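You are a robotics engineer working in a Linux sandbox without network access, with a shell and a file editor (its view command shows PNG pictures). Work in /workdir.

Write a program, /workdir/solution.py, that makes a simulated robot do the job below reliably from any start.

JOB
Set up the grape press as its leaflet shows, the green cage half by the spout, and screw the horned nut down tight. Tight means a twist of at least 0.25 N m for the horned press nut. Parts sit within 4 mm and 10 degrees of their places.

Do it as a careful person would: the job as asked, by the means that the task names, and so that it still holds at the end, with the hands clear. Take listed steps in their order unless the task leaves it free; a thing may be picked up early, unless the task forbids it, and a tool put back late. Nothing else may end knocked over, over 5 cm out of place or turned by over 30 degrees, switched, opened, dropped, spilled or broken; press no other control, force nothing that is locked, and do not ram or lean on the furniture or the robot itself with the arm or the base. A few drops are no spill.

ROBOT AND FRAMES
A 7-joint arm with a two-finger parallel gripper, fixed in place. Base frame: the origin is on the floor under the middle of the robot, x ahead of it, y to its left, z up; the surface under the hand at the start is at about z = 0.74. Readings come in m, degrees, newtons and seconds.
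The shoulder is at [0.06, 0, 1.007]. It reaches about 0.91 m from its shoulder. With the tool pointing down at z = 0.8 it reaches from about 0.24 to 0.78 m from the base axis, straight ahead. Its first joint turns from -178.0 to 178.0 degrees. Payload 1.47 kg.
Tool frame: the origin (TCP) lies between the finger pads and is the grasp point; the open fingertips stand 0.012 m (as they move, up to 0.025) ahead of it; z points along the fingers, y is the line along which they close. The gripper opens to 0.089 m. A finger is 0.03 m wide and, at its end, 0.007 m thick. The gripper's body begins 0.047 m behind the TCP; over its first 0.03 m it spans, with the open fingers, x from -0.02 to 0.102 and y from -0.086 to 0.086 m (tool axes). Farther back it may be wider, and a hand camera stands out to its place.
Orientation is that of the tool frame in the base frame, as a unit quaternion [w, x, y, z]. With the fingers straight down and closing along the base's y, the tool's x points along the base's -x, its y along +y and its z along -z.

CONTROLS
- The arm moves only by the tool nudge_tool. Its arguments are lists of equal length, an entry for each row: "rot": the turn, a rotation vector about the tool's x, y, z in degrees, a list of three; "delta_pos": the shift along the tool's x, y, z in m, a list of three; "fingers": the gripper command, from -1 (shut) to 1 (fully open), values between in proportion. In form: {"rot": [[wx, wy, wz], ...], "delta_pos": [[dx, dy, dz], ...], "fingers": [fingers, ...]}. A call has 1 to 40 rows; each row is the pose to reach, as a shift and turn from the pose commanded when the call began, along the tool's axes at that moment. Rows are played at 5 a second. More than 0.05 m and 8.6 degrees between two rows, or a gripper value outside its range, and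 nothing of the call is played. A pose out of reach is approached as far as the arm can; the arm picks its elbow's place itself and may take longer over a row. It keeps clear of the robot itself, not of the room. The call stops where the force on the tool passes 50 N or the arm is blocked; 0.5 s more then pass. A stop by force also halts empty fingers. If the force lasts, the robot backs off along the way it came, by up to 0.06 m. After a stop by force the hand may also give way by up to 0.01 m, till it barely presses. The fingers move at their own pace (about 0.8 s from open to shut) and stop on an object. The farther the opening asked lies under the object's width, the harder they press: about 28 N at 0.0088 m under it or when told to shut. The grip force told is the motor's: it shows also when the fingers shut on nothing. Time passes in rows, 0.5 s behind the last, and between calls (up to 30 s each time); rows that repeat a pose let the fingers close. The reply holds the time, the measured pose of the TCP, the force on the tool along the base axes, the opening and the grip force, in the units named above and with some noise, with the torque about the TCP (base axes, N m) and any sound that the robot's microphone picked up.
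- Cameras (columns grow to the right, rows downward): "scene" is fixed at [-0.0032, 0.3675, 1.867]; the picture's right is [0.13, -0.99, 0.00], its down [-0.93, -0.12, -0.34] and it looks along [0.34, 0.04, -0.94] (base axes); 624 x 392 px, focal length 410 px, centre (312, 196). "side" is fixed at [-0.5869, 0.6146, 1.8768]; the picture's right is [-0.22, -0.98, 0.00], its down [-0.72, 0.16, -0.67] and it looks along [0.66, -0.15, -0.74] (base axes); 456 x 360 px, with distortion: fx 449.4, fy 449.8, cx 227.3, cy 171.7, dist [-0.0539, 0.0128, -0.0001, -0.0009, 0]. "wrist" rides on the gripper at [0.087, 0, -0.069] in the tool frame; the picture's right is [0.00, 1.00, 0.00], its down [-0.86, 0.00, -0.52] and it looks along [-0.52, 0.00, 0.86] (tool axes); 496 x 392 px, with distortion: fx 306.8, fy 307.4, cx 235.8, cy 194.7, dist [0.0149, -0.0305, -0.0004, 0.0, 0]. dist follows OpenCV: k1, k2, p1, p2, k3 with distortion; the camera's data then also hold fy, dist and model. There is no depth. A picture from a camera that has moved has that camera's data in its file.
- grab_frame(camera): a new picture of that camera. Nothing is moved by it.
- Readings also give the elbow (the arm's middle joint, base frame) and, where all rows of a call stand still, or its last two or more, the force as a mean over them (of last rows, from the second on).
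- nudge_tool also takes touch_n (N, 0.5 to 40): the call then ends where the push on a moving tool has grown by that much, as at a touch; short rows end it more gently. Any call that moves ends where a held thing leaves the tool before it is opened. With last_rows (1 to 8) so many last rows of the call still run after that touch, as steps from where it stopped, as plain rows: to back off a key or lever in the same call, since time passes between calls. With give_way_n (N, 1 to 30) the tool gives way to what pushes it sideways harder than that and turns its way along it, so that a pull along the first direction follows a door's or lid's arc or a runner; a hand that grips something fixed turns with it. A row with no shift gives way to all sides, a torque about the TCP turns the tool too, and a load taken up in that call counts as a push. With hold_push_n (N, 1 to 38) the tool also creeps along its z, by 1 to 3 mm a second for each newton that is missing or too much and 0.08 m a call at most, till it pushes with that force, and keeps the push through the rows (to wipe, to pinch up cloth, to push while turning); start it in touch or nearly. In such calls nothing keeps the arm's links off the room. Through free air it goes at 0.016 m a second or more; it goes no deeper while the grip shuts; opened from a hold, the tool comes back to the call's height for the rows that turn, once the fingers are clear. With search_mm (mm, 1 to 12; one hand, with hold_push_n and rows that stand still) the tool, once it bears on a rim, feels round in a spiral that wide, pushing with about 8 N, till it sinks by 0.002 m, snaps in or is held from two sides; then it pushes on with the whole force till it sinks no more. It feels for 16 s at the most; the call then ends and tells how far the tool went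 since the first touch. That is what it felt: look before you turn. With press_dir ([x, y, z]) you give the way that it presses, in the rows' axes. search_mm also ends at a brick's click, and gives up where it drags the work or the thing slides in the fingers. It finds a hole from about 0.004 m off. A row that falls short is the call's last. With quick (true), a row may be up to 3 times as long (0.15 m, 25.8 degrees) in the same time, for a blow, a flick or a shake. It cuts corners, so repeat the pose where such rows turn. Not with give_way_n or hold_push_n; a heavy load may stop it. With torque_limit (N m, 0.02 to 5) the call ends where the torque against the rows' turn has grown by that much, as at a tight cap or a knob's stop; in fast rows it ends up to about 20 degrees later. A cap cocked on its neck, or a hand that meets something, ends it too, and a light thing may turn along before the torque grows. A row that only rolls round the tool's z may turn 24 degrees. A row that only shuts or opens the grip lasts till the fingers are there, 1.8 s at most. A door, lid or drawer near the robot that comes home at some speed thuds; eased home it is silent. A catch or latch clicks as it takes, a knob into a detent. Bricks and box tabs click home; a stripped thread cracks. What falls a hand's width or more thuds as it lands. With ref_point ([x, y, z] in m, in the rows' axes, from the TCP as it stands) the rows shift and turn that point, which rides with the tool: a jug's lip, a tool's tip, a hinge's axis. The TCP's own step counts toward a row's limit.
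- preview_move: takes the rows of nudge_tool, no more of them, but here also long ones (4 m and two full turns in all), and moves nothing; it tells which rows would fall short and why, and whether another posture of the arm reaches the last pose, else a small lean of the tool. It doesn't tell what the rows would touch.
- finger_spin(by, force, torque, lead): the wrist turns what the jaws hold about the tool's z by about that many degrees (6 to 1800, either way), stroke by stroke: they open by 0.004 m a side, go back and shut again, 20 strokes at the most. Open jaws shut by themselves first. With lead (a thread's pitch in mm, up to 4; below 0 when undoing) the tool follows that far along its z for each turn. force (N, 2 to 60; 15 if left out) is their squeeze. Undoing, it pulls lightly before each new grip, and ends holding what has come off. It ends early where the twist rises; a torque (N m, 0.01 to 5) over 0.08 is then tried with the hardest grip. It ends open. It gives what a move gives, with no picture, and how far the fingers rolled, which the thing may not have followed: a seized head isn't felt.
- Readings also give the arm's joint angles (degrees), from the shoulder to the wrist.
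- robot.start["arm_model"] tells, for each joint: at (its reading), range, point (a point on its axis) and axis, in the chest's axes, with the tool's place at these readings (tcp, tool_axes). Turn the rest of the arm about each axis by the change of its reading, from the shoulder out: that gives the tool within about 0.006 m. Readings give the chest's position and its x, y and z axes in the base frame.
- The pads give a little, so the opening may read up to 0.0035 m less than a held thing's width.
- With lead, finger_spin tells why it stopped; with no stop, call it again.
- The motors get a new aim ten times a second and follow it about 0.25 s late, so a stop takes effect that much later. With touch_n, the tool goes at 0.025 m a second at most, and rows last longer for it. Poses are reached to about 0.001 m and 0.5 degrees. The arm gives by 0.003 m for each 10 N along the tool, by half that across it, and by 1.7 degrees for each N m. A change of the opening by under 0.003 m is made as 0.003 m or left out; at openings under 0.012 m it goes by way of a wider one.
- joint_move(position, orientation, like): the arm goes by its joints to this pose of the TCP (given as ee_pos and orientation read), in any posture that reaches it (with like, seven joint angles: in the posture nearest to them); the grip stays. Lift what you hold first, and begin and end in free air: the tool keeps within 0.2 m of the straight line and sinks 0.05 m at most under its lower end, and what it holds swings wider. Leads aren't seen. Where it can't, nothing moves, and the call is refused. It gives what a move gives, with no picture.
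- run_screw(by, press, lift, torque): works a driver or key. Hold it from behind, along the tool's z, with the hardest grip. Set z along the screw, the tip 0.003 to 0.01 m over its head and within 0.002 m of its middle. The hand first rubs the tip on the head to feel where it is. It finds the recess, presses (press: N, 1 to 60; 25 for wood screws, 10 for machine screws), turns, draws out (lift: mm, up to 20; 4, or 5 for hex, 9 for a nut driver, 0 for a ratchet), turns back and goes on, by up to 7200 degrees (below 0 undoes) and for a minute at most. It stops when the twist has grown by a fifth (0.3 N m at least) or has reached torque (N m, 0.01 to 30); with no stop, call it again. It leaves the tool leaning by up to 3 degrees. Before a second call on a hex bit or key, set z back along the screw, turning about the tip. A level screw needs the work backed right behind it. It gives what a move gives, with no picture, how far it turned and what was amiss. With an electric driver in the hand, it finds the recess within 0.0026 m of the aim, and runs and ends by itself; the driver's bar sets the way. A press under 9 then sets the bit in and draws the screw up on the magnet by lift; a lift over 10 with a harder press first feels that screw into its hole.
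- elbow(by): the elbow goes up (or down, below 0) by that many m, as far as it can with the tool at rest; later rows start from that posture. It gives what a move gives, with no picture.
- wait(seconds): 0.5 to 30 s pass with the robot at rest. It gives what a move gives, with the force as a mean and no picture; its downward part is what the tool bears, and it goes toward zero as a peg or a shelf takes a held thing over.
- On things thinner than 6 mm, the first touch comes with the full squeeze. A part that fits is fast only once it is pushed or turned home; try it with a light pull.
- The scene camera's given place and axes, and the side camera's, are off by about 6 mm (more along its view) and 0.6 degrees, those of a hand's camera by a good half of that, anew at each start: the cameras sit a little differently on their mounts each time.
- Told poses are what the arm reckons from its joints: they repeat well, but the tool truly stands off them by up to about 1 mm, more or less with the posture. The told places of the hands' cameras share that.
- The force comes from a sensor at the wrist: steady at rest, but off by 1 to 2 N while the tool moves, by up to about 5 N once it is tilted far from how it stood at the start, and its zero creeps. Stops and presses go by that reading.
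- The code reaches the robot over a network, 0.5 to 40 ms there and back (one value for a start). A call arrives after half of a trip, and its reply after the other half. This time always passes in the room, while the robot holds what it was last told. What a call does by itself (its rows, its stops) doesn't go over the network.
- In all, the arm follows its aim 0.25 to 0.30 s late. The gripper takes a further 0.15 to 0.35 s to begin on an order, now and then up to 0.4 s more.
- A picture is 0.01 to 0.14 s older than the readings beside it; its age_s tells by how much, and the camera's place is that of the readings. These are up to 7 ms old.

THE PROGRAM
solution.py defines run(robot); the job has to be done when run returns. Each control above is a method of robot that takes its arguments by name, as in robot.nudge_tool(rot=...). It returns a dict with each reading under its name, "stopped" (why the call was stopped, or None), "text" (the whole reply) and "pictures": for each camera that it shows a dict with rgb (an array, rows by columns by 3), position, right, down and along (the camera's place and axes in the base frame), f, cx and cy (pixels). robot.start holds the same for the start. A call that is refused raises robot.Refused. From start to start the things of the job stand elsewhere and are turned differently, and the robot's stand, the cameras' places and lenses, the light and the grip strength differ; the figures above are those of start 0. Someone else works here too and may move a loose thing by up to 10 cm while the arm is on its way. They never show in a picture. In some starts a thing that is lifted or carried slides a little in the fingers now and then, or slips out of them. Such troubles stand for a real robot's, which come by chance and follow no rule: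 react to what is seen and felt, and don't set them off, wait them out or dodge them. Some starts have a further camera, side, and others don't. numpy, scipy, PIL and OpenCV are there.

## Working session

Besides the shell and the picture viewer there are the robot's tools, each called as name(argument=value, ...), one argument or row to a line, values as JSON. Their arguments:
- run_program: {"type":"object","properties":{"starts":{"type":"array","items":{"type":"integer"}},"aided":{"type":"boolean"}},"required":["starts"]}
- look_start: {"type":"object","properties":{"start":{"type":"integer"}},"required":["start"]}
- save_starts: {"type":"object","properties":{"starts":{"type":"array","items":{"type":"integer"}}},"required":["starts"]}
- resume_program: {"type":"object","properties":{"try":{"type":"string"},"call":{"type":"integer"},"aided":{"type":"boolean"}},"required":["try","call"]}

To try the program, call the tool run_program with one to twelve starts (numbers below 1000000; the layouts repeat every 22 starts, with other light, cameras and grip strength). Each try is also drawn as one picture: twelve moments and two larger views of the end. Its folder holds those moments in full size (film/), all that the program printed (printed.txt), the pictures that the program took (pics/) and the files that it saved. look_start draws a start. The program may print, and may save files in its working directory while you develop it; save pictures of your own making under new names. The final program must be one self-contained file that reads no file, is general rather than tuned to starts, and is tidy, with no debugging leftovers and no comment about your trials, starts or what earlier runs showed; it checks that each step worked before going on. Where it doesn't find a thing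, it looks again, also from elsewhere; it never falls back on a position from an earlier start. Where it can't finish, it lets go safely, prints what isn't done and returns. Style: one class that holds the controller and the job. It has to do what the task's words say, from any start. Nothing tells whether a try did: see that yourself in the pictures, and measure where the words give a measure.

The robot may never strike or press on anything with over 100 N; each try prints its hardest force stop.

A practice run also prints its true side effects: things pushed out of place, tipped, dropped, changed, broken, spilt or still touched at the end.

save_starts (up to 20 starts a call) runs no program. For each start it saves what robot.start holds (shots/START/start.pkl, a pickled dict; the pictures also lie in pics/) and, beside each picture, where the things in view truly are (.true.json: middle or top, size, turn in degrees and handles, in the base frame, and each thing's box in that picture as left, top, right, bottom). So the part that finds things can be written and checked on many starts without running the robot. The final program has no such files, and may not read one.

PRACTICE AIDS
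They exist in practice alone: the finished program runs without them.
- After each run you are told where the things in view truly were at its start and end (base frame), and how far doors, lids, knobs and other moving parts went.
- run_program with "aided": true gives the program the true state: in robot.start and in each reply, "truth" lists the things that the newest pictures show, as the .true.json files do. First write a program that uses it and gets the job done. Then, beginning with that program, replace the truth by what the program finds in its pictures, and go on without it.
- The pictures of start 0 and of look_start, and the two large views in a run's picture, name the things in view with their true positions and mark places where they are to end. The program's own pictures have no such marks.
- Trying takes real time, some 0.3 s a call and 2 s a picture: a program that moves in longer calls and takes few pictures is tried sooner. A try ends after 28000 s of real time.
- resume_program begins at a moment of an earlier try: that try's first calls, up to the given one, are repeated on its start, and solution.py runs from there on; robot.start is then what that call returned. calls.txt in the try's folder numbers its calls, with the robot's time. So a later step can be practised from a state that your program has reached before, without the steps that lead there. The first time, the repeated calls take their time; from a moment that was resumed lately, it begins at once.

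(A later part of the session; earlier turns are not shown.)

run_program(
  starts=[0,1,2,3,4,5,6,7,8,9,10],
)

```text
start 0: the program ran to its end; ended at 48 s after 42 calls; force stops 0; side effects: none; picture: runs/009_start0/film.png
truly, at the start (base frame, m): black-banded cage half middle [0.285, 0.693, 0.781], turned -76.0 degrees; green-banded cage half middle [0.151, 0.603, 0.781], turned -45.0 degrees; half-moon board middle [0.539, 0.393, 0.756], turned -65.0 degrees; half-moon board middle [0.719, 0.216, 0.756], turned -58.0 degrees; press block middle [0.436, 0.305, 0.752], turned 73.0 degrees; press block middle [0.489, 0.25, 0.752], turned 43.0 degrees; press block middle [0.544, 0.226, 0.752], turned 39.0 degrees; press block middle [0.564, 0.179, 0.752], turned 48.0 degrees; press block middle [0.606, 0.136, 0.752], turned 39.0 degrees; press block middle [0.666, 0.088, 0.752], turned 68.0 degrees; spindle sleeve middle [0.263, 0.254, 0.77], turned -52.0 degrees; red pressure plate middle [0.11, 0.519, 0.75], turned -48.0 degrees; brass thrust ring middle [0.198, 0.416, 0.744], turned -34.0 degrees; cage pin middle [0.428, 0.144, 0.779], turned -45.0 degrees; cage pin middle [0.459, 0.114, 0.779], turned -45.0 degrees; brass spout strainer middle [0.495, 0.078, 0.775], turned 45.0 degrees
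truly, at the end (base frame, m): black-banded cage half middle [0.285, 0.693, 0.781], turned -76.0 degrees; green-banded cage half middle [0.151, 0.603, 0.781], turned -45.0 degrees; half-moon board middle [0.539, 0.393, 0.756], turned -65.0 degrees; half-moon board middle [0.719, 0.216, 0.756], turned -58.0 degrees; press block middle [0.436, 0.305, 0.752], turned 73.0 degrees; press block middle [0.489, 0.25, 0.752], turned 43.0 degrees; press block middle [0.544, 0.226, 0.752], turned 39.0 degrees; press block middle [0.564, 0.179, 0.752], turned 48.0 degrees; press block middle [0.606, 0.136, 0.752], turned 39.0 degrees; press block middle [0.666, 0.088, 0.752], turned 68.0 degrees; spindle sleeve middle [0.263, 0.254, 0.77], turned -52.0 degrees; red pressure plate middle [0.11, 0.519, 0.75], turned -48.0 degrees; brass thrust ring middle [0.198, 0.416, 0.744], turned -34.0 degrees; cage pin middle [0.428, 0.144, 0.779], turned -45.0 degrees; cage pin middle [0.459, 0.114, 0.779], turned -45.0 degrees; brass spout strainer middle [0.495, 0.078, 0.775], turned 45.0 degrees
hint 0.88355064 (np.float64(0.38000000000000067), np.float64(0.4640000000000012)) 220
[ 55.4 -12.8   0.  123.1   0.   38.7  -0. ] [56.9, -12.7, -1.5, 123.2, -0.3, 38.6, 0.1] None 4.7 [ 0.4 -0.1 -1.1]
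press 0.914731 (np.float64(0.38000000000000067), np.float64(0.4520000000000012)) 220
[ 48.3   3.2   0.  107.2   0.   69.5 132.9] [44.5, 3.1, 3.9, 107.4, -0.1, 69.4, 133.2] None 9.6 [-0.1 -0.1 -0.4]
[ 71.6   4.9   0.  115.  -41.   58.2  97.9] [68.3, 5.2, 3.5, 114.8, -41.4, 58.6, 98.3] None 12.2 [-0.1  0.  -0.6]
[ 58.5  48.7   0.   39.9  -1.5  96.2 -17. ] [57.7, 49.0, 2.0, 39.2, -3.0, 96.5, -16.7] None 16.2 [0.2 0.4 0.8]
[  38.8   16.2    0.    97.1   32.3   73.4 -107.9] [35.4, 16.3, 3.8, 97.2, 31.5, 72.9, -107.5] None 19.8 [ 0.6  0.2 -0.2]
[  54.4   16.9    0.    90.9    4.9   81.  -152.1] [52.1, 17.1, 2.8, 90.8, 3.9, 81.0, -151.4] None 22.4 [-0.3  0.5 -0.2]
[ 98.5  12.    0.  104.6 -34.2  51.4  77.4] [97.0, 12.1, 1.5, 104.6, -34.7, 51.4, 77.8] None 28.7 [-0.1 -0.1 -0.5]
[ 84.7  28.4   0.   82.9 -28.6  49.3  59.9] [85.1, 28.6, -0.4, 82.7, -28.2, 49.5, 59.7] None 30.9 [-0.6  0.3 -0.5]
[ 71.2   0.6   0.  121.5 -28.5  34.1  51.7] [74.2, 0.5, -3.0, 121.6, -28.6, 33.9, 51.9] None 33.6 [-0.2 -0.4  0.1]
[ 77.1 -24.7   0.  145.5 -30.5  37.7  57.9] [75.3, -24.9, 1.7, 145.8, -29.7, 37.1, 57.4] None 35.9 [-0.6 -0.1  0.5]
[ 43.8 -43.4   0.  160.6  -3.7  31.9   6.5] [43.3, -43.4, 0.5, 160.6, -2.9, 31.8, 5.5] None 38.7 [ 0.4 -0.6 -0.2]
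[ 36.3 -13.4   0.  138.8   4.7  23.6  -7.5] [36.0, -13.1, 0.4, 138.7, 4.8, 23.8, -7.7] None 41.1 [ 0.3  0.2 -0.9]
[ 18.5   1.1   0.  122.   22.5  29.6 -38.5] [21.1, 1.1, -2.5, 122.1, 22.7, 29.5, -38.3] None 44.2 [-0.2  0.6  0.4]
[  8.2 -27.    0.  147.9  27.9  35.4 -51.3] [8.5, -27.1, -0.3, 147.9, 27.9, 35.3, -51.0] None 47.4 [-0.2 -0.3  0.2]

start 1: the program ran to its end; ended at 47 s after 42 calls; force stops 0; side effects: none; picture: runs/009_start1/film.png
truly, at the start (base frame, m): black-banded cage half middle [0.27, 0.638, 0.781], turned -44.0 degrees; green-banded cage half middle [0.151, 0.603, 0.781], turned -45.0 degrees; half-moon board middle [0.552, 0.379, 0.756], turned -10.0 degrees; half-moon board middle [0.704, 0.241, 0.756], turned -37.0 degrees; press block middle [0.414, 0.315, 0.752], turned 40.0 degrees; press block middle [0.463, 0.271, 0.752], turned 36.0 degrees; press block middle [0.51, 0.207, 0.752], turned 37.0 degrees; press block middle [0.587, 0.201, 0.752], turned 55.0 degrees; press block middle [0.626, 0.161, 0.752], turned 38.0 degrees; press block middle [0.635, 0.048, 0.752], turned 47.0 degrees; spindle sleeve middle [0.335, 0.222, 0.77], turned -33.0 degrees; red pressure plate middle [0.115, 0.5, 0.75], turned -65.0 degrees; brass thrust ring middle [0.227, 0.448, 0.744], turned -74.0 degrees; cage pin middle [0.428, 0.144, 0.779], turned -45.0 degrees; cage pin middle [0.459, 0.114, 0.779], turned -45.0 degrees; brass spout strainer middle [0.495, 0.078, 0.775], turned 45.0 degrees
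truly, at the end (base frame, m): black-banded cage half middle [0.27, 0.638, 0.781], turned -44.0 degrees; green-banded cage half middle [0.151, 0.603, 0.781], turned -45.0 degrees; half-moon board middle [0.552, 0.379, 0.756], turned -10.0 degrees; half-moon board middle [0.704, 0.241, 0.756], turned -37.0 degrees; press block middle [0.414, 0.315, 0.752], turned 40.0 degrees; press block middle [0.463, 0.271, 0.752], turned 36.0 degrees; press block middle [0.51, 0.207, 0.752], turned 37.0 degrees; press block middle [0.587, 0.201, 0.752], turned 55.0 degrees; press block middle [0.626, 0.161, 0.752], turned 38.0 degrees; press block middle [0.635, 0.048, 0.752], turned 47.0 degrees; spindle sleeve middle [0.335, 0.222, 0.77], turned -33.0 degrees; red pressure plate middle [0.115, 0.5, 0.75], turned -65.0 degrees; brass thrust ring middle [0.227, 0.448, 0.744], turned -74.0 degrees; cage pin middle [0.428, 0.144, 0.779], turned -45.0 degrees; cage pin middle [0.459, 0.114, 0.779], turned -45.0 degrees; brass spout strainer middle [0.495, 0.078, 0.775], turned 45.0 degrees
hint 0.84633136 (np.float64(0.37200000000000066), np.float64(0.4480000000000012)) 220
[ 5.510e+01 -1.620e+01  0.000e+00  1.264e+02  0.000e+00  3.890e+01
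 -1.000e-01] [52.3, -16.2, 2.5, 126.4, 1.6, 38.7, -1.2] None 4.6 [ 0.4  0.2 -0.2]
press 0.9168702 (np.float64(0.38000000000000067), np.float64(0.4480000000000012)) 220
[ 48.    2.7   0.  108.    0.   69.4 132.9] [43.0, 2.7, 5.0, 107.9, -0.3, 69.5, 133.0] None 9.4 [ 0.5 -0.2  0.1]
[ 71.4   4.4   0.  115.7 -41.   58.1  98. ] [67.4, 4.4, 4.1, 115.6, -41.4, 58.4, 98.4] None 12.0 [0.3 0.1 0.6]
[ 58.2  46.9   0.   43.1  -1.5  94.8 -17. ] [57.7, 46.8, 1.3, 43.3, -2.4, 94.6, -16.6] None 16.0 [-0.2  0.5 -0.4]
[  38.4   15.6    0.    97.9   32.3   73.3 -108.1] [37.2, 15.6, 1.4, 97.9, 31.9, 73.2, -107.7] None 19.6 [0.4 0.1 0.7]
[  54.2   16.3    0.    91.8    4.9   80.7 -152.1] [52.6, 16.3, 2.0, 91.8, 4.2, 80.6, -151.6] None 22.3 [-0.3  0.1  0.4]
[ 98.5  11.3   0.  105.6 -34.3  51.1  77.6] [96.7, 11.4, 1.9, 105.4, -34.7, 51.4, 77.7] None 28.6 [ 0.1  0.2 -0.2]
[ 84.6  27.5   0.   84.3 -28.7  48.8  60.1] [84.9, 27.8, -0.3, 83.7, -28.2, 49.4, 59.6] None 30.8 [-0.1  0.2  0. ]
[ 71.   -0.    0.  122.3 -28.5  33.8  51.6] [74.0, -0.1, -2.9, 122.3, -28.5, 34.0, 51.6] None 33.5 [-0.3 -0.6 -0.4]
[ 76.9 -25.6   0.  146.2 -30.4  37.7  57.6] [75.1, -25.6, 1.7, 146.3, -29.4, 37.4, 56.9] None 35.8 [ 0.  -0.1  0.3]
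[ 43.3 -44.1   0.  161.   -3.2  32.2   5.5] [43.5, -44.1, -0.2, 161.0, -3.1, 32.4, 5.2] None 38.6 [-0.4 -0.2 -0.6]
[ 35.9 -13.7   0.  139.2   5.3  23.7  -8.3] [36.2, -13.6, -0.3, 138.8, 5.2, 24.3, -8.5] None 41.0 [0.3 0.2 0.3]
[ 18.    1.    0.  122.2  22.9  29.7 -39.2] [22.9, 0.9, -4.9, 122.2, 23.1, 29.8, -39.2] None 43.6 [ 0.3 -0.4  0. ]
[  7.6 -27.    0.  147.8  28.3  35.7 -52.2] [7.2, -27.2, 0.3, 148.0, 28.6, 35.6, -52.4] None 45.9 [-0.2 -0.7  0.1]

start 2: the program ran to its end; ended at 49 s after 42 calls; force stops 0; side effects: none; picture: runs/009_start2/film.png
truly, at the start (base frame, m): black-banded cage half middle [0.309, 0.763, 0.781], turned -73.0 degrees; green-banded cage half middle [0.157, 0.641, 0.781], turned -56.0 degrees; half-moon board middle [0.535, 0.421, 0.756], turned -38.0 degrees; half-moon board middle [0.697, 0.213, 0.756], turned -56.0 degrees; press block middle [0.424, 0.3, 0.752], turned 59.0 degrees; press block middle [0.477, 0.244, 0.752], turned 43.0 degrees; press block middle [0.552, 0.235, 0.752], turned 49.0 degrees; press block middle [0.572, 0.179, 0.752], turned 51.0 degrees; press block middle [0.592, 0.124, 0.752], turned 55.0 degrees; press block middle [0.616, 0.04, 0.752], turned 39.0 degrees; spindle sleeve middle [0.295, 0.22, 0.77], turned -67.0 degrees; red pressure plate middle [0.113, 0.505, 0.75], turned -54.0 degrees; brass thrust ring middle [0.222, 0.399, 0.744], turned -75.0 degrees; cage pin middle [0.428, 0.144, 0.779], turned -45.0 degrees; cage pin middle [0.459, 0.114, 0.779], turned -45.0 degrees; brass spout strainer middle [0.495, 0.078, 0.775], turned 45.0 degrees
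truly, at the end (base frame, m): black-banded cage half middle [0.309, 0.763, 0.781], turned -73.0 degrees; green-banded cage half middle [0.157, 0.641, 0.781], turned -56.0 degrees; half-moon board middle [0.535, 0.421, 0.756], turned -38.0 degrees; half-moon board middle [0.697, 0.213, 0.756], turned -56.0 degrees; press block middle [0.424, 0.3, 0.752], turned 59.0 degrees; press block middle [0.477, 0.244, 0.752], turned 43.0 degrees; press block middle [0.552, 0.235, 0.752], turned 49.0 degrees; press block middle [0.572, 0.179, 0.752], turned 51.0 degrees; press block middle [0.592, 0.124, 0.752], turned 55.0 degrees; press block middle [0.616, 0.04, 0.752], turned 39.0 degrees; spindle sleeve middle [0.295, 0.22, 0.77], turned -67.0 degrees; red pressure plate middle [0.113, 0.505, 0.75], turned -54.0 degrees; brass thrust ring middle [0.222, 0.399, 0.744], turned -75.0 degrees; cage pin middle [0.428, 0.144, 0.779], turned -45.0 degrees; cage pin middle [0.459, 0.114, 0.779], turned -45.0 degrees; brass spout strainer middle [0.495, 0.078, 0.775], turned 45.0 degrees
hint 0.84407526 (np.float64(0.37600000000000067), np.float64(0.4520000000000012)) 230
[ 55.  -15.1   0.  125.3  -0.   38.8  -0. ] [52.0, -15.2, 2.7, 125.4, 1.5, 38.7, -1.3] None 4.5 [ 0.2 -0.2  0.2]
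press 0.9171871 (np.float64(0.37600000000000067), np.float64(0.44400000000000117)) 230
[ 48.1   1.5   0.  109.3  -0.   69.2 133. ] [41.5, 1.5, 6.7, 109.4, -0.3, 69.1, 133.5] None 9.3 [-0.1 -0.3 -0.9]
[ 71.7   3.5   0.  116.6 -41.   58.3  98.5] [70.4, 3.5, 1.2, 116.7, -41.0, 58.2, 98.2] None 11.9 [ 0.4 -0.3 -0.2]
[ 58.3  44.3   0.   47.6  -1.4  93.  -16.7] [57.1, 44.1, 2.6, 47.8, -3.4, 92.9, -16.1] None 15.9 [ 0.1 -0.1  0.2]
[  38.4   14.5    0.    99.5   32.4   72.9 -108.2] [36.8, 14.4, 1.8, 99.6, 32.1, 72.8, -107.9] None 19.5 [-0.6 -0.2 -0.1]
[  54.3   15.2    0.    93.4    4.9   80.3 -152. ] [52.6, 15.3, 2.1, 93.2, 4.2, 80.4, -151.7] None 22.1 [-0.2  0.3  0. ]
[100.5  -2.    0.  122.4 -34.7  44.3  72.5] [84.6, -2.1, 15.8, 122.3, -34.2, 44.2, 72.0] None 28.3 [-0.2  0.3  0.1]
[ 86.4  16.6   0.  100.7 -28.2  40.4  54.5] [85.1, 16.7, 1.4, 100.5, -28.3, 40.7, 54.3] None 30.5 [ 0.9  0.  -0.5]
[ 69.8  -6.2   0.  130.4 -21.8  28.1  36.6] [73.0, -6.2, -3.0, 130.3, -23.1, 28.3, 37.7] None 33.7 [-0.7  0.5  0.1]
[ 71.7 -34.9   0.  154.5 -20.5  32.9  36.3] [72.5, -34.8, -0.7, 154.3, -21.7, 33.1, 37.2] None 36.9 [0.4 0.6 0.6]
[ 36.2 -38.8   0.  157.6  13.5  31.7 -23.4] [36.2, -38.8, 0.1, 157.5, 13.5, 31.8, -23.1] None 39.8 [-0.2  0.6  0.3]
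[ 34.5  -8.5   0.  133.2  18.   26.3 -29.6] [34.9, -8.5, -0.3, 133.2, 17.4, 26.3, -28.9] None 43.0 [-0.1 -0.2 -0.2]
[ 18.8  10.6   0.  109.3  27.   36.  -49.9] [18.2, 10.5, 0.7, 109.4, 26.5, 36.0, -49.3] None 45.2 [-0.4 -0.4 -0.5]
[  6.9 -12.9   0.  134.5  33.4  39.7 -65.7] [7.6, -12.9, -0.6, 134.5, 33.0, 39.5, -65.1] None 48.3 [ 0.8  0.3 -0.1]

start 3: the program ran to its end; ended at 48 s after 42 calls; force stops 0; side effects: none; picture: runs/009_start3/film.png
truly, at the start (base frame, m): black-banded cage half middle [0.216, 0.715, 0.781], turned -34.0 degrees; green-banded cage half middle [0.178, 0.548, 0.781], turned -52.0 degrees; half-moon board middle [0.534, 0.42, 0.756], turned -60.0 degrees; half-moon board middle [0.713, 0.317, 0.756], turned -25.0 degrees; press block middle [0.432, 0.317, 0.752], turned 50.0 degrees; press block middle [0.443, 0.252, 0.752], turned 33.0 degrees; press block middle [0.537, 0.258, 0.752], turned 38.0 degrees; press block middle [0.549, 0.171, 0.752], turned 34.0 degrees; press block middle [0.584, 0.122, 0.752], turned 43.0 degrees; press block middle [0.637, 0.067, 0.752], turned 46.0 degrees; spindle sleeve middle [0.348, 0.214, 0.77], turned -61.0 degrees; red pressure plate middle [0.096, 0.461, 0.75], turned -54.0 degrees; brass thrust ring middle [0.227, 0.316, 0.744], turned -51.0 degrees; cage pin middle [0.428, 0.144, 0.779], turned -45.0 degrees; cage pin middle [0.459, 0.114, 0.779], turned -45.0 degrees; brass spout strainer middle [0.495, 0.078, 0.775], turned 45.0 degrees
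truly, at the end (base frame, m): black-banded cage half middle [0.216, 0.715, 0.781], turned -34.0 degrees; green-banded cage half middle [0.178, 0.548, 0.781], turned -52.0 degrees; half-moon board middle [0.534, 0.42, 0.756], turned -60.0 degrees; half-moon board middle [0.713, 0.317, 0.756], turned -25.0 degrees; press block middle [0.432, 0.317, 0.752], turned 50.0 degrees; press block middle [0.443, 0.252, 0.752], turned 33.0 degrees; press block middle [0.537, 0.258, 0.752], turned 38.0 degrees; press block middle [0.549, 0.171, 0.752], turned 34.0 degrees; press block middle [0.584, 0.122, 0.752], turned 43.0 degrees; press block middle [0.637, 0.067, 0.752], turned 46.0 degrees; spindle sleeve middle [0.348, 0.214, 0.77], turned -61.0 degrees; red pressure plate middle [0.096, 0.461, 0.75], turned -54.0 degrees; brass thrust ring middle [0.227, 0.316, 0.744], turned -51.0 degrees; cage pin middle [0.428, 0.144, 0.779], turned -45.0 degrees; cage pin middle [0.459, 0.114, 0.779], turned -45.0 degrees; brass spout strainer middle [0.495, 0.078, 0.775], turned 45.0 degrees
hint 0.9411092 (np.float64(0.38000000000000067), np.float64(0.43600000000000116)) 220
[ 53.7 -17.3   0.  127.3  -0.   39.   -0. ] [50.6, -17.1, 2.8, 127.2, 1.3, 38.9, -0.9] None 4.5 [ 0.7  0.2 -0.5]
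press 0.9218711 (np.float64(0.37600000000000067), np.float64(0.44400000000000117)) 220
[ 48.2   1.2   0.  109.6  -0.   69.2 134.5] [42.3, 1.2, 6.0, 109.6, -0.1, 69.2, 134.7] None 9.2 [-0.6 -0.3  0.3]
[ 72.    4.2   0.  115.7 -40.7  59.4  99.5] [69.0, 4.2, 3.1, 115.8, -41.3, 59.3, 99.7] None 11.8 [ 0.1  0.2 -0.4]
[ 58.1  44.5   0.   47.2  -1.4  93.1 -15.7] [57.3, 44.2, 1.6, 47.8, -2.5, 92.7, -15.0] None 15.8 [0.4 0.1 0.2]
[  38.5   13.7    0.   100.6   32.6   72.  -107.3] [39.1, 13.6, -0.7, 100.7, 32.8, 71.8, -107.6] None 19.3 [-0.2  0.1  0.2]
[  54.3   15.1    0.    93.5    5.1   80.1 -150.7] [50.7, 15.3, 4.2, 93.4, 4.0, 80.1, -150.1] None 21.9 [ 0.   0.2 -0.3]
[ 99.   10.7   0.  106.3 -34.4  51.3  78.2] [93.9, 10.7, 5.5, 106.2, -35.9, 51.8, 78.9] None 28.1 [ 0.4 -0.1  0.1]
[ 85.   26.6   0.   85.6 -29.   48.6  60.7] [82.9, 27.0, 2.8, 84.7, -30.4, 49.8, 61.3] None 30.3 [-0.2  0.5  0.4]
[ 71.4  -1.    0.  123.3 -28.7  33.9  52.1] [71.2, -1.0, 0.1, 123.4, -28.9, 33.8, 52.3] None 32.9 [-0.3  0.1 -0.1]
[ 77.5 -26.6   0.  146.9 -30.4  38.2  58.1] [80.0, -26.7, -2.2, 147.0, -32.3, 38.6, 59.6] None 35.2 [-0.4 -0.1 -0.1]
[ 43.3 -45.7   0.  161.8  -3.1  33.    5.5] [43.5, -45.9, -0.2, 161.9, -3.3, 33.1, 5.6] None 38.0 [-0.4 -0.7  0. ]
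[ 35.8 -14.9   0.  140.3   5.3  23.8  -8.5] [36.2, -14.8, -0.4, 140.3, 5.7, 23.7, -8.8] None 40.5 [ 0.4 -0.2 -0.3]
[ 17.7  -0.    0.  123.2  23.2  29.7 -39.7] [22.3, 0.0, -4.5, 123.2, 22.5, 29.7, -38.9] None 43.7 [-0.1  0.  -0.4]
[  6.9 -28.1   0.  148.5  28.4  36.2 -52.7] [7.1, -27.8, -0.1, 148.3, 28.4, 36.3, -52.6] None 46.8 [0.8 0.6 0.7]

start 4: the program ran to its end; ended at 51 s after 42 calls; force stops 0; side effects: none; picture: runs/009_start4/film.png
truly, at the start (base frame, m): black-banded cage half middle [0.211, 0.709, 0.781], turned -48.0 degrees; green-banded cage half middle [0.149, 0.586, 0.781], turned -40.0 degrees; half-moon board middle [0.586, 0.363, 0.756], turned -34.0 degrees; half-moon board middle [0.72, 0.196, 0.756], turned -59.0 degrees; press block middle [0.421, 0.312, 0.752], turned 66.0 degrees; press block middle [0.474, 0.25, 0.752], turned 27.0 degrees; press block middle [0.549, 0.223, 0.752], turned 45.0 degrees; press block middle [0.564, 0.179, 0.752], turned 48.0 degrees; press block middle [0.593, 0.13, 0.752], turned 61.0 degrees; press block middle [0.596, 0.021, 0.752], turned 50.0 degrees; spindle sleeve middle [0.356, 0.253, 0.77], turned -57.0 degrees; red pressure plate middle [0.062, 0.473, 0.75], turned -50.0 degrees; brass thrust ring middle [0.204, 0.321, 0.744], turned -13.0 degrees; cage pin middle [0.428, 0.144, 0.779], turned -45.0 degrees; cage pin middle [0.459, 0.114, 0.779], turned -45.0 degrees; brass spout strainer middle [0.495, 0.078, 0.775], turned 45.0 degrees
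truly, at the end (base frame, m): black-banded cage half middle [0.211, 0.709, 0.781], turned -48.0 degrees; green-banded cage half middle [0.149, 0.586, 0.781], turned -40.0 degrees; half-moon board middle [0.586, 0.363, 0.756], turned -34.0 degrees; half-moon board middle [0.72, 0.196, 0.756], turned -59.0 degrees; press block middle [0.421, 0.312, 0.752], turned 66.0 degrees; press block middle [0.474, 0.25, 0.752], turned 27.0 degrees; press block middle [0.549, 0.223, 0.752], turned 45.0 degrees; press block middle [0.564, 0.179, 0.752], turned 48.0 degrees; press block middle [0.593, 0.13, 0.752], turned 61.0 degrees; press block middle [0.596, 0.021, 0.752], turned 50.0 degrees; spindle sleeve middle [0.356, 0.253, 0.77], turned -57.0 degrees; red pressure plate middle [0.062, 0.473, 0.75], turned -50.0 degrees; brass thrust ring middle [0.204, 0.321, 0.744], turned -13.0 degrees; cage pin middle [0.428, 0.144, 0.779], turned -45.0 degrees; cage pin middle [0.459, 0.114, 0.779], turned -45.0 degrees; brass spout strainer middle [0.495, 0.078, 0.775], turned 45.0 degrees
hint 0.8673704 (np.float64(0.38000000000000067), np.float64(0.44400000000000117)) 230
[ 54.2 -16.    0.  126.1   0.   38.8  -0. ] [51.2, -16.1, 2.8, 126.2, 1.4, 38.8, -1.1] None 4.5 [-0.4 -0.  -0.1]
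press 0.9373379 (np.float64(0.37200000000000066), np.float64(0.44000000000000117)) 220
[ 48.2   0.3   0.  110.7  -0.   69.  134. ] [42.2, 0.3, 6.0, 110.8, 0.1, 69.0, 133.8] None 9.3 [-0.4 -0.7 -0.7]
[ 72.2   3.    0.  117.1 -40.9  59.   99.4] [71.4, 3.2, 1.0, 117.0, -41.1, 59.2, 99.5] None 11.9 [ 0.1  0.4 -0.2]
[ 58.3  42.1   0.   51.3  -1.4  91.4 -15.9] [57.9, 42.0, 0.8, 51.4, -2.1, 91.5, -15.7] None 16.0 [ 0.  -0.4 -0.1]
[  38.4   12.9    0.   101.6   32.6   72.  -107.9] [37.7, 12.9, 0.8, 101.7, 32.6, 72.0, -108.2] None 19.8 [-0.4 -0.1 -0.6]
[  54.4   14.     0.    95.     5.1   79.7 -151.1] [50.2, 14.0, 4.7, 95.1, 4.0, 79.6, -150.5] None 22.7 [-0.3 -0.1 -0.3]
[ 99.5  10.1   0.  107.  -34.6  51.5  78.7] [97.3, 10.1, 2.4, 106.9, -34.8, 51.7, 78.9] None 29.0 [-0.3 -0.1  0.3]
[ 85.3  25.7   0.   86.8 -29.3  48.4  61.3] [85.5, 25.6, -0.2, 87.0, -28.9, 48.4, 61.1] None 32.0 [-0.7 -0.4 -0.3]
[ 71.7  -1.9   0.  124.3 -29.   33.9  52.5] [75.0, -1.8, -3.2, 124.2, -29.2, 34.0, 52.7] None 35.4 [-1.3  0.9 -0.1]
[ 78.1 -27.7   0.  147.7 -30.5  38.8  58.6] [79.2, -27.5, -1.1, 147.6, -31.3, 38.8, 59.1] None 38.5 [ 0.3  0.5 -0.2]
[ 43.3 -47.4   0.  162.6  -3.1  33.8   5.4] [43.6, -47.3, -0.4, 162.7, -3.1, 33.5, 5.1] None 41.4 [ 0.4  0.3 -0.1]
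[ 35.7 -16.    0.  141.3   5.5  23.9  -8.7] [35.6, -16.1, 0.1, 141.5, 6.0, 23.6, -9.2] None 44.6 [-0.4  0.4 -0.6]
[ 17.5  -0.9   0.  124.3  23.5  29.7 -40.3] [21.4, -0.9, -4.0, 124.3, 23.7, 29.7, -40.3] None 47.1 [-0.1 -0.4 -0.2]
[  6.3 -29.1   0.  149.2  28.5  36.8 -53.3] [6.6, -29.0, -0.2, 149.2, 28.5, 36.6, -53.0] None 50.3 [ 0.1  0.5 -0.2]

start 5: the program ran to its end; ended at 47 s after 39 calls; force stops 0; side effects: none; picture: runs/009_start5/film.png
truly, at the start (base frame, m): black-banded cage half middle [0.19, 0.761, 0.781], turned -26.0 degrees; green-banded cage half middle [0.05, 0.703, 0.781], turned -43.0 degrees; half-moon board middle [0.47, 0.476, 0.756], turned -46.0 degrees; half-moon board middle [0.623, 0.273, 0.756], turned -37.0 degrees; press block middle [0.317, 0.313, 0.752], turned 63.0 degrees; press block middle [0.409, 0.308, 0.752], turned 45.0 degrees; press block middle [0.455, 0.29, 0.752], turned 46.0 degrees; press block middle [0.472, 0.235, 0.752], turned 36.0 degrees; press block middle [0.513, 0.193, 0.752], turned 40.0 degrees; press block middle [0.594, 0.144, 0.752], turned 47.0 degrees; spindle sleeve middle [0.279, 0.395, 0.77], turned -11.0 degrees; red pressure plate middle [0.003, 0.542, 0.75], turned -47.0 degrees; brass thrust ring middle [0.18, 0.508, 0.744], turned -57.0 degrees; cage pin middle [0.358, 0.215, 0.779], turned -45.0 degrees; cage pin middle [0.388, 0.185, 0.779], turned -45.0 degrees; brass spout strainer middle [0.424, 0.148, 0.775], turned 45.0 degrees
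truly, at the end (base frame, m): black-banded cage half middle [0.19, 0.761, 0.781], turned -26.0 degrees; green-banded cage half middle [0.05, 0.703, 0.781], turned -43.0 degrees; half-moon board middle [0.47, 0.476, 0.756], turned -46.0 degrees; half-moon board middle [0.623, 0.273, 0.756], turned -37.0 degrees; press block middle [0.317, 0.313, 0.752], turned 63.0 degrees; press block middle [0.409, 0.308, 0.752], turned 45.0 degrees; press block middle [0.455, 0.29, 0.752], turned 46.0 degrees; press block middle [0.472, 0.235, 0.752], turned 36.0 degrees; press block middle [0.513, 0.193, 0.752], turned 40.0 degrees; press block middle [0.594, 0.144, 0.752], turned 47.0 degrees; spindle sleeve middle [0.279, 0.395, 0.77], turned -11.0 degrees; red pressure plate middle [0.003, 0.542, 0.75], turned -47.0 degrees; brass thrust ring middle [0.18, 0.508, 0.744], turned -57.0 degrees; cage pin middle [0.358, 0.215, 0.779], turned -45.0 degrees; cage pin middle [0.388, 0.185, 0.779], turned -45.0 degrees; brass spout strainer middle [0.424, 0.148, 0.775], turned 45.0 degrees
hint 0.92541564 (np.float64(0.3120000000000006), np.float64(0.5240000000000012)) 230
[ 64.3  -9.3   0.  119.7   0.   38.6  -0. ] [59.4, -9.4, 4.7, 119.9, 1.3, 38.4, -1.1] None 4.6 [-0.2 -0.  -0.3]
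press 0.9399319 (np.float64(0.3040000000000006), np.float64(0.5200000000000012)) 230
[ 58.9   7.    0.  102.7   0.   70.4 134.5] [52.1, 7.0, 7.1, 102.7, -0.8, 70.2, 135.2] None 9.5 [0.5 0.2 0.4]
[ 81.3   9.2   0.  109.7 -40.5  59.4  97.7] [78.5, 9.2, 3.1, 109.5, -41.1, 60.0, 98.2] None 12.1 [-0.3 -0.6  0.2]
unreachable [0.3141419  0.62190304 0.99441221]
[  49.5   19.5    0.    92.8   32.4   73.5 -105.9] [46.0, 19.7, 4.1, 92.6, 30.9, 73.3, -104.9] None 17.9 [ 0.2 -0.3 -0.2]
[  64.6   21.3    0.    84.7    5.1   82.6 -150.8] [61.4, 21.4, 4.0, 84.6, 3.6, 82.7, -150.1] None 20.7 [-0.  -0.2 -0.1]
[107.1  15.    0.  100.7 -33.6  51.4  75.5] [106.7, 15.0, 0.5, 100.8, -34.0, 51.5, 75.6] None 27.1 [-0.1 -0.5 -0.1]
[ 94.   32.6   0.   76.6 -27.5  50.8  57.8] [94.4, 32.8, -0.6, 76.3, -26.9, 51.1, 57.4] None 29.6 [ 0.5  0.1 -0.4]
[ 80.8   4.3   0.  117.2 -27.8  34.4  50.6] [83.3, 4.3, -2.5, 117.3, -27.6, 34.2, 50.4] None 32.2 [-0.1  0.1 -0.3]
[ 85.9 -20.5   0.  142.2 -30.6  36.4  57.3] [83.8, -20.7, 1.9, 142.5, -29.5, 35.6, 56.3] None 34.5 [-0.1  0.3  0. ]
[ 54.7 -38.    0.  157.6  -4.9  29.6   8.3] [54.1, -38.1, 0.5, 157.7, -3.9, 29.5, 7.2] None 37.3 [ 0.4 -0.6 -0.1]
[ 47.3  -9.6   0.  135.2   3.5  23.4  -5.6] [47.8, -9.8, -0.4, 135.4, 3.3, 23.4, -5.5] None 40.5 [-1.1 -0.2  0.3]
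[ 29.9   4.    0.  118.8  21.1  29.4 -35.9] [40.7, 4.0, -11.0, 118.8, 22.6, 29.7, -36.9] None 43.1 [-0.3 -0.5 -0.2]
[ 21.  -24.1   0.  145.9  26.9  33.4 -48.4] [21.2, -24.0, -0.1, 145.9, 26.5, 33.3, -47.9] None 46.3 [ 0.2  0.2 -0.3]

start 6: the program ran to its end; ended at 49 s after 42 calls; force stops 0; side effects: none; picture: runs/009_start6/film.png
truly, at the start (base frame, m): black-banded cage half middle [0.305, 0.705, 0.781], turned -36.0 degrees; green-banded cage half middle [0.212, 0.608, 0.781], turned -41.0 degrees; half-moon board middle [0.546, 0.397, 0.756], turned -26.0 degrees; half-moon board middle [0.685, 0.222, 0.756], turned -52.0 degrees; press block middle [0.385, 0.246, 0.752], turned 51.0 degrees; press block middle [0.493, 0.255, 0.752], turned 36.0 degrees; press block middle [0.519, 0.21, 0.752], turned 47.0 degrees; press block middle [0.545, 0.159, 0.752], turned 49.0 degrees; press block middle [0.6, 0.128, 0.752], turned 50.0 degrees; press block middle [0.624, 0.079, 0.752], turned 50.0 degrees; spindle sleeve middle [0.278, 0.223, 0.77], turned -34.0 degrees; red pressure plate middle [0.106, 0.519, 0.75], turned -43.0 degrees; brass thrust ring middle [0.213, 0.386, 0.744], turned -54.0 degrees; cage pin middle [0.428, 0.144, 0.779], turned -45.0 degrees; cage pin middle [0.459, 0.114, 0.779], turned -45.0 degrees; brass spout strainer middle [0.495, 0.078, 0.775], turned 45.0 degrees
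truly, at the end (base frame, m): black-banded cage half middle [0.305, 0.705, 0.781], turned -36.0 degrees; green-banded cage half middle [0.212, 0.608, 0.781], turned -41.0 degrees; half-moon board middle [0.546, 0.397, 0.756], turned -26.0 degrees; half-moon board middle [0.685, 0.222, 0.756], turned -52.0 degrees; press block middle [0.385, 0.246, 0.752], turned 51.0 degrees; press block middle [0.493, 0.255, 0.752], turned 36.0 degrees; press block middle [0.519, 0.21, 0.752], turned 47.0 degrees; press block middle [0.545, 0.159, 0.752], turned 49.0 degrees; press block middle [0.6, 0.128, 0.752], turned 50.0 degrees; press block middle [0.624, 0.079, 0.752], turned 50.0 degrees; spindle sleeve middle [0.278, 0.223, 0.77], turned -34.0 degrees; red pressure plate middle [0.106, 0.519, 0.75], turned -43.0 degrees; brass thrust ring middle [0.213, 0.386, 0.744], turned -54.0 degrees; cage pin middle [0.428, 0.144, 0.779], turned -45.0 degrees; cage pin middle [0.459, 0.114, 0.779], turned -45.0 degrees; brass spout strainer middle [0.495, 0.078, 0.775], turned 45.0 degrees
hint 0.890982 (np.float64(0.36800000000000066), np.float64(0.4560000000000012)) 230
[ 55.9 -15.4   0.  125.6   0.   38.8  -0. ] [53.9, -15.3, 1.9, 125.4, 0.9, 39.1, -0.6] None 5.1 [-0.   0.1 -0.2]
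press 0.9352359 (np.float64(0.37600000000000067), np.float64(0.4480000000000012)) 230
[ 48.3   2.3   0.  108.4  -0.   69.3 132.3] [44.0, 2.3, 4.4, 108.3, -0.3, 69.3, 132.7] None 9.8 [ 0.4  0.2 -0.1]
[ 71.8   3.7   0.  116.5 -41.1  57.7  97.8] [69.3, 3.9, 2.7, 116.4, -41.5, 58.0, 98.0] None 12.3 [-0.4  0.3 -0.8]
[ 58.7  45.5   0.   45.5  -1.5  93.7 -17.3] [57.7, 45.9, 2.0, 44.7, -2.8, 94.3, -16.9] None 16.3 [0.4 0.1 0.2]
[  38.7   15.5    0.    98.1   32.2   73.5 -108.5] [37.6, 15.2, 1.4, 98.5, 31.7, 73.0, -107.9] None 19.8 [0.  0.1 0.1]
[  54.5   15.9    0.    92.5    4.8   80.5 -152.6] [53.3, 15.9, 1.4, 92.4, 4.6, 80.6, -152.3] None 22.4 [-0.2  0.2 -0.1]
[100.4  -1.3   0.  121.7 -34.7  44.3  72.4] [86.2, -1.6, 14.0, 121.8, -33.9, 43.9, 71.6] None 28.6 [-0.2 -0.8  0.3]
[ 86.5  17.3   0.   99.7 -28.1  40.6  54.4] [85.2, 17.3, 1.7, 99.6, -28.9, 41.0, 55.0] None 31.5 [-1.3  0.1  0.2]
[ 70.   -5.5   0.  129.6 -21.9  28.2  36.9] [72.9, -5.4, -2.7, 129.5, -22.5, 28.4, 37.3] None 34.7 [-0.4  0.3 -0.3]
[ 71.9 -33.9   0.  153.9 -20.8  32.6  36.8] [72.5, -33.9, -0.5, 153.9, -21.5, 32.8, 37.1] None 37.0 [-0.4  0.3 -0.8]
[ 36.8 -38.2   0.  157.3  13.1  31.2 -22.6] [36.8, -38.2, 0.1, 157.1, 13.2, 31.5, -22.5] None 39.9 [-0.4  0.6  0.4]
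[ 34.9  -8.    0.  132.8  17.7  26.2 -28.9] [34.3, -8.3, 0.7, 132.8, 17.6, 26.5, -28.7] None 43.0 [-0.6 -0.2  1.1]
[ 19.2  10.8   0.  109.1  26.8  35.8 -49.4] [20.1, 10.8, -1.0, 108.9, 26.8, 36.3, -49.3] None 45.2 [-0.6  0.1  0. ]
[  7.5 -12.8   0.  134.5  33.3  39.4 -65.1] [8.0, -12.7, -0.4, 134.3, 32.9, 39.4, -64.6] None 48.2 [ 0.5  1.2 -0.3]

start 7: the program crashed; ended at 37 s after 31 calls; force stops 0; side effects: none; picture: runs/009_start7/film.png
truly, at the start (base frame, m): black-banded cage half middle [0.617, 0.223, 0.781], turned -96.0 degrees; green-banded cage half middle [0.48, 0.252, 0.781], turned -100.0 degrees; half-moon board middle [0.613, -0.157, 0.756], turned -90.0 degrees; half-moon board middle [0.654, -0.402, 0.756], turned -84.0 degrees; press block middle [0.401, -0.139, 0.752], turned -23.0 degrees; press block middle [0.489, -0.199, 0.752], turned 2.0 degrees; press block middle [0.469, -0.261, 0.752], turned 13.0 degrees; press block middle [0.51, -0.321, 0.752], turned 0.0 degrees; press block middle [0.459, -0.382, 0.752], turned 5.0 degrees; press block middle [0.405, -0.457, 0.752], turned 37.0 degrees; spindle sleeve middle [0.309, -0.095, 0.77], turned -61.0 degrees; red pressure plate middle [0.332, 0.205, 0.75], turned -99.0 degrees; brass thrust ring middle [0.416, 0.073, 0.744], turned -116.0 degrees; cage pin middle [0.355, -0.251, 0.779], turned -90.0 degrees; cage pin middle [0.355, -0.294, 0.779], turned -90.0 degrees; brass spout strainer middle [0.355, -0.345, 0.775], turned 0.0 degrees
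truly, at the end (base frame, m): black-banded cage half middle [0.617, 0.223, 0.781], turned -96.0 degrees; green-banded cage half middle [0.48, 0.252, 0.781], turned -100.0 degrees; half-moon board middle [0.613, -0.157, 0.756], turned -90.0 degrees; half-moon board middle [0.654, -0.402, 0.756], turned -84.0 degrees; press block middle [0.401, -0.139, 0.752], turned -23.0 degrees; press block middle [0.489, -0.199, 0.752], turned 2.0 degrees; press block middle [0.469, -0.261, 0.752], turned 13.0 degrees; press block middle [0.51, -0.321, 0.752], turned 0.0 degrees; press block middle [0.459, -0.382, 0.752], turned 5.0 degrees; press block middle [0.405, -0.457, 0.752], turned 37.0 degrees; spindle sleeve middle [0.309, -0.095, 0.77], turned -61.0 degrees; red pressure plate middle [0.332, 0.205, 0.75], turned -99.0 degrees; brass thrust ring middle [0.416, 0.073, 0.744], turned -116.0 degrees; cage pin middle [0.355, -0.251, 0.779], turned -90.0 degrees; cage pin middle [0.355, -0.294, 0.779], turned -90.0 degrees; brass spout strainer middle [0.355, -0.345, 0.775], turned 0.0 degrees
hint 0.9160455 (np.float64(0.5320000000000008), np.float64(0.01600000000000079)) 180
[  1.9 -31.3   0.  138.4   0.   41.9  -0. ] [2.6, -31.4, -0.7, 138.6, -0.3, 41.6, 0.2] None 4.6 [ 0.  -0.7  0. ]
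press 0.9607286 (np.float64(0.5280000000000008), np.float64(7.771561172376096e-16)) 180
[ -7.9 -12.8   0.  124.6  -0.   68.3 130.1] [-9.6, -12.7, 1.5, 124.4, 0.3, 68.3, 129.8] None 9.2 [ 0.3 -0.4  0.2]
[ 20.3 -10.9   0.  132.2 -41.3  58.4 100.6] [18.8, -11.1, 1.5, 132.6, -41.4, 58.0, 100.5] None 11.8 [-0.5 -0.   0. ]
[  4.5  21.9   0.   82.9  -1.5  80.  -17.1] [4.9, 21.9, -0.4, 82.9, -1.5, 79.9, -17.0] None 15.8 [0.1 0.2 0.2]
[ -18.6    1.4    0.   115.6   32.1   72.3 -113.1] [-18.2, 1.4, -0.4, 115.5, 32.2, 72.2, -113.1] None 19.5 [ 0.1 -0.7  0. ]
[-3.000e-01  1.000e-01  0.000e+00  1.123e+02  4.800e+00  7.650e+01
 -1.537e+02] [-8.6, 0.1, 8.4, 112.3, 4.8, 76.4, -153.7] None 22.2 [-0.4  0.6  0.3]
[ 55.5 -17.3   0.  137.3 -35.4  47.1  77.1] [52.1, -17.2, 3.0, 137.2, -34.0, 46.6, 76.0] None 28.5 [ 0.7  0.1 -0.2]
[ 37.2   0.7   0.  120.7 -31.   37.2  58.7] [43.3, 0.8, -6.2, 120.5, -30.5, 37.3, 58.2] None 30.8 [ 0.4 -0.7 -0.3]
[ 17.7 -23.5   0.  146.6 -19.2  28.4  32.4] [17.9, -23.5, -0.3, 146.7, -19.2, 28.2, 32.4] None 33.2 [-0.3 -0.   0.2]
[ 20.5 -59.6   0.  166.8 -15.   44.3  28.6] [20.9, -59.7, -0.5, 167.1, -15.7, 44.2, 29.1] None 35.7 [-0.2 -0.5 -0.5]
Traceback (most recent call last):
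  File "solution.py", line 480, in run
    if hop(look_pose(t, 0.36, yaw + 180, -31)): pic(f'sur{k}')
       ~~~^^^^^^^^^^^^^^^^^^^^^^^^^^^^^^^^^^^^
  File "solution.py", line 458, in hop
    state.last = robot.joint_move(position=pose[:3, 3].tolist(), orientation=quat(pose), like=q.tolist())
                 ~~~~~~~~~~~~~~~~^^^^^^^^^^^^^^^^^^^^^^^^^^^^^^^^^^^^^^^^^^^^^^^^^^^^^^^^^^^^^^^^^^^^^^^^
Refused: it found no way there; nothing moved

start 8: the program ran to its end; ended at 47 s after 42 calls; force stops 0; side effects: none; picture: runs/009_start8/film.png
truly, at the start (base frame, m): black-banded cage half middle [0.298, 0.627, 0.781], turned -53.0 degrees; green-banded cage half middle [0.171, 0.565, 0.781], turned -51.0 degrees; half-moon board middle [0.519, 0.371, 0.756], turned -41.0 degrees; half-moon board middle [0.745, 0.225, 0.756], turned -79.0 degrees; press block middle [0.449, 0.29, 0.752], turned 39.0 degrees; press block middle [0.482, 0.238, 0.752], turned 48.0 degrees; press block middle [0.525, 0.217, 0.752], turned 46.0 degrees; press block middle [0.563, 0.185, 0.752], turned 40.0 degrees; press block middle [0.601, 0.131, 0.752], turned 40.0 degrees; press block middle [0.639, 0.043, 0.752], turned 26.0 degrees; spindle sleeve middle [0.357, 0.295, 0.77], turned -25.0 degrees; red pressure plate middle [0.101, 0.478, 0.75], turned -47.0 degrees; brass thrust ring middle [0.247, 0.429, 0.744], turned -80.0 degrees; cage pin middle [0.428, 0.144, 0.779], turned -45.0 degrees; cage pin middle [0.459, 0.114, 0.779], turned -45.0 degrees; brass spout strainer middle [0.495, 0.078, 0.775], turned 45.0 degrees
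truly, at the end (base frame, m): black-banded cage half middle [0.298, 0.627, 0.781], turned -53.0 degrees; green-banded cage half middle [0.171, 0.565, 0.781], turned -51.0 degrees; half-moon board middle [0.519, 0.371, 0.756], turned -41.0 degrees; half-moon board middle [0.745, 0.225, 0.756], turned -79.0 degrees; press block middle [0.449, 0.29, 0.752], turned 39.0 degrees; press block middle [0.482, 0.238, 0.752], turned 48.0 degrees; press block middle [0.525, 0.217, 0.752], turned 46.0 degrees; press block middle [0.563, 0.185, 0.752], turned 40.0 degrees; press block middle [0.601, 0.131, 0.752], turned 40.0 degrees; press block middle [0.639, 0.043, 0.752], turned 26.0 degrees; spindle sleeve middle [0.357, 0.295, 0.77], turned -25.0 degrees; red pressure plate middle [0.101, 0.478, 0.75], turned -47.0 degrees; brass thrust ring middle [0.247, 0.429, 0.744], turned -80.0 degrees; cage pin middle [0.428, 0.144, 0.779], turned -45.0 degrees; cage pin middle [0.459, 0.114, 0.779], turned -45.0 degrees; brass spout strainer middle [0.495, 0.078, 0.775], turned 45.0 degrees
hint 0.9306944 (np.float64(0.37200000000000066), np.float64(0.44400000000000117)) 220
[ 54.9 -16.9   0.  127.    0.   38.9  -0. ] [52.6, -16.8, 2.1, 126.8, 0.8, 39.1, -0.7] None 4.6 [0.2 0.4 0.1]
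press 0.91750085 (np.float64(0.37600000000000067), np.float64(0.44400000000000117)) 230
[ 48.1   1.5   0.  109.3   0.   69.2 133.2] [41.7, 1.7, 6.4, 109.1, 0.0, 69.4, 133.4] None 9.3 [ 0.   0.1 -0.3]
[ 71.8   3.5   0.  116.6 -41.   58.4  98.6] [71.4, 3.9, 0.6, 116.2, -41.0, 58.8, 98.6] None 12.0 [-0.2  0.7 -0.3]
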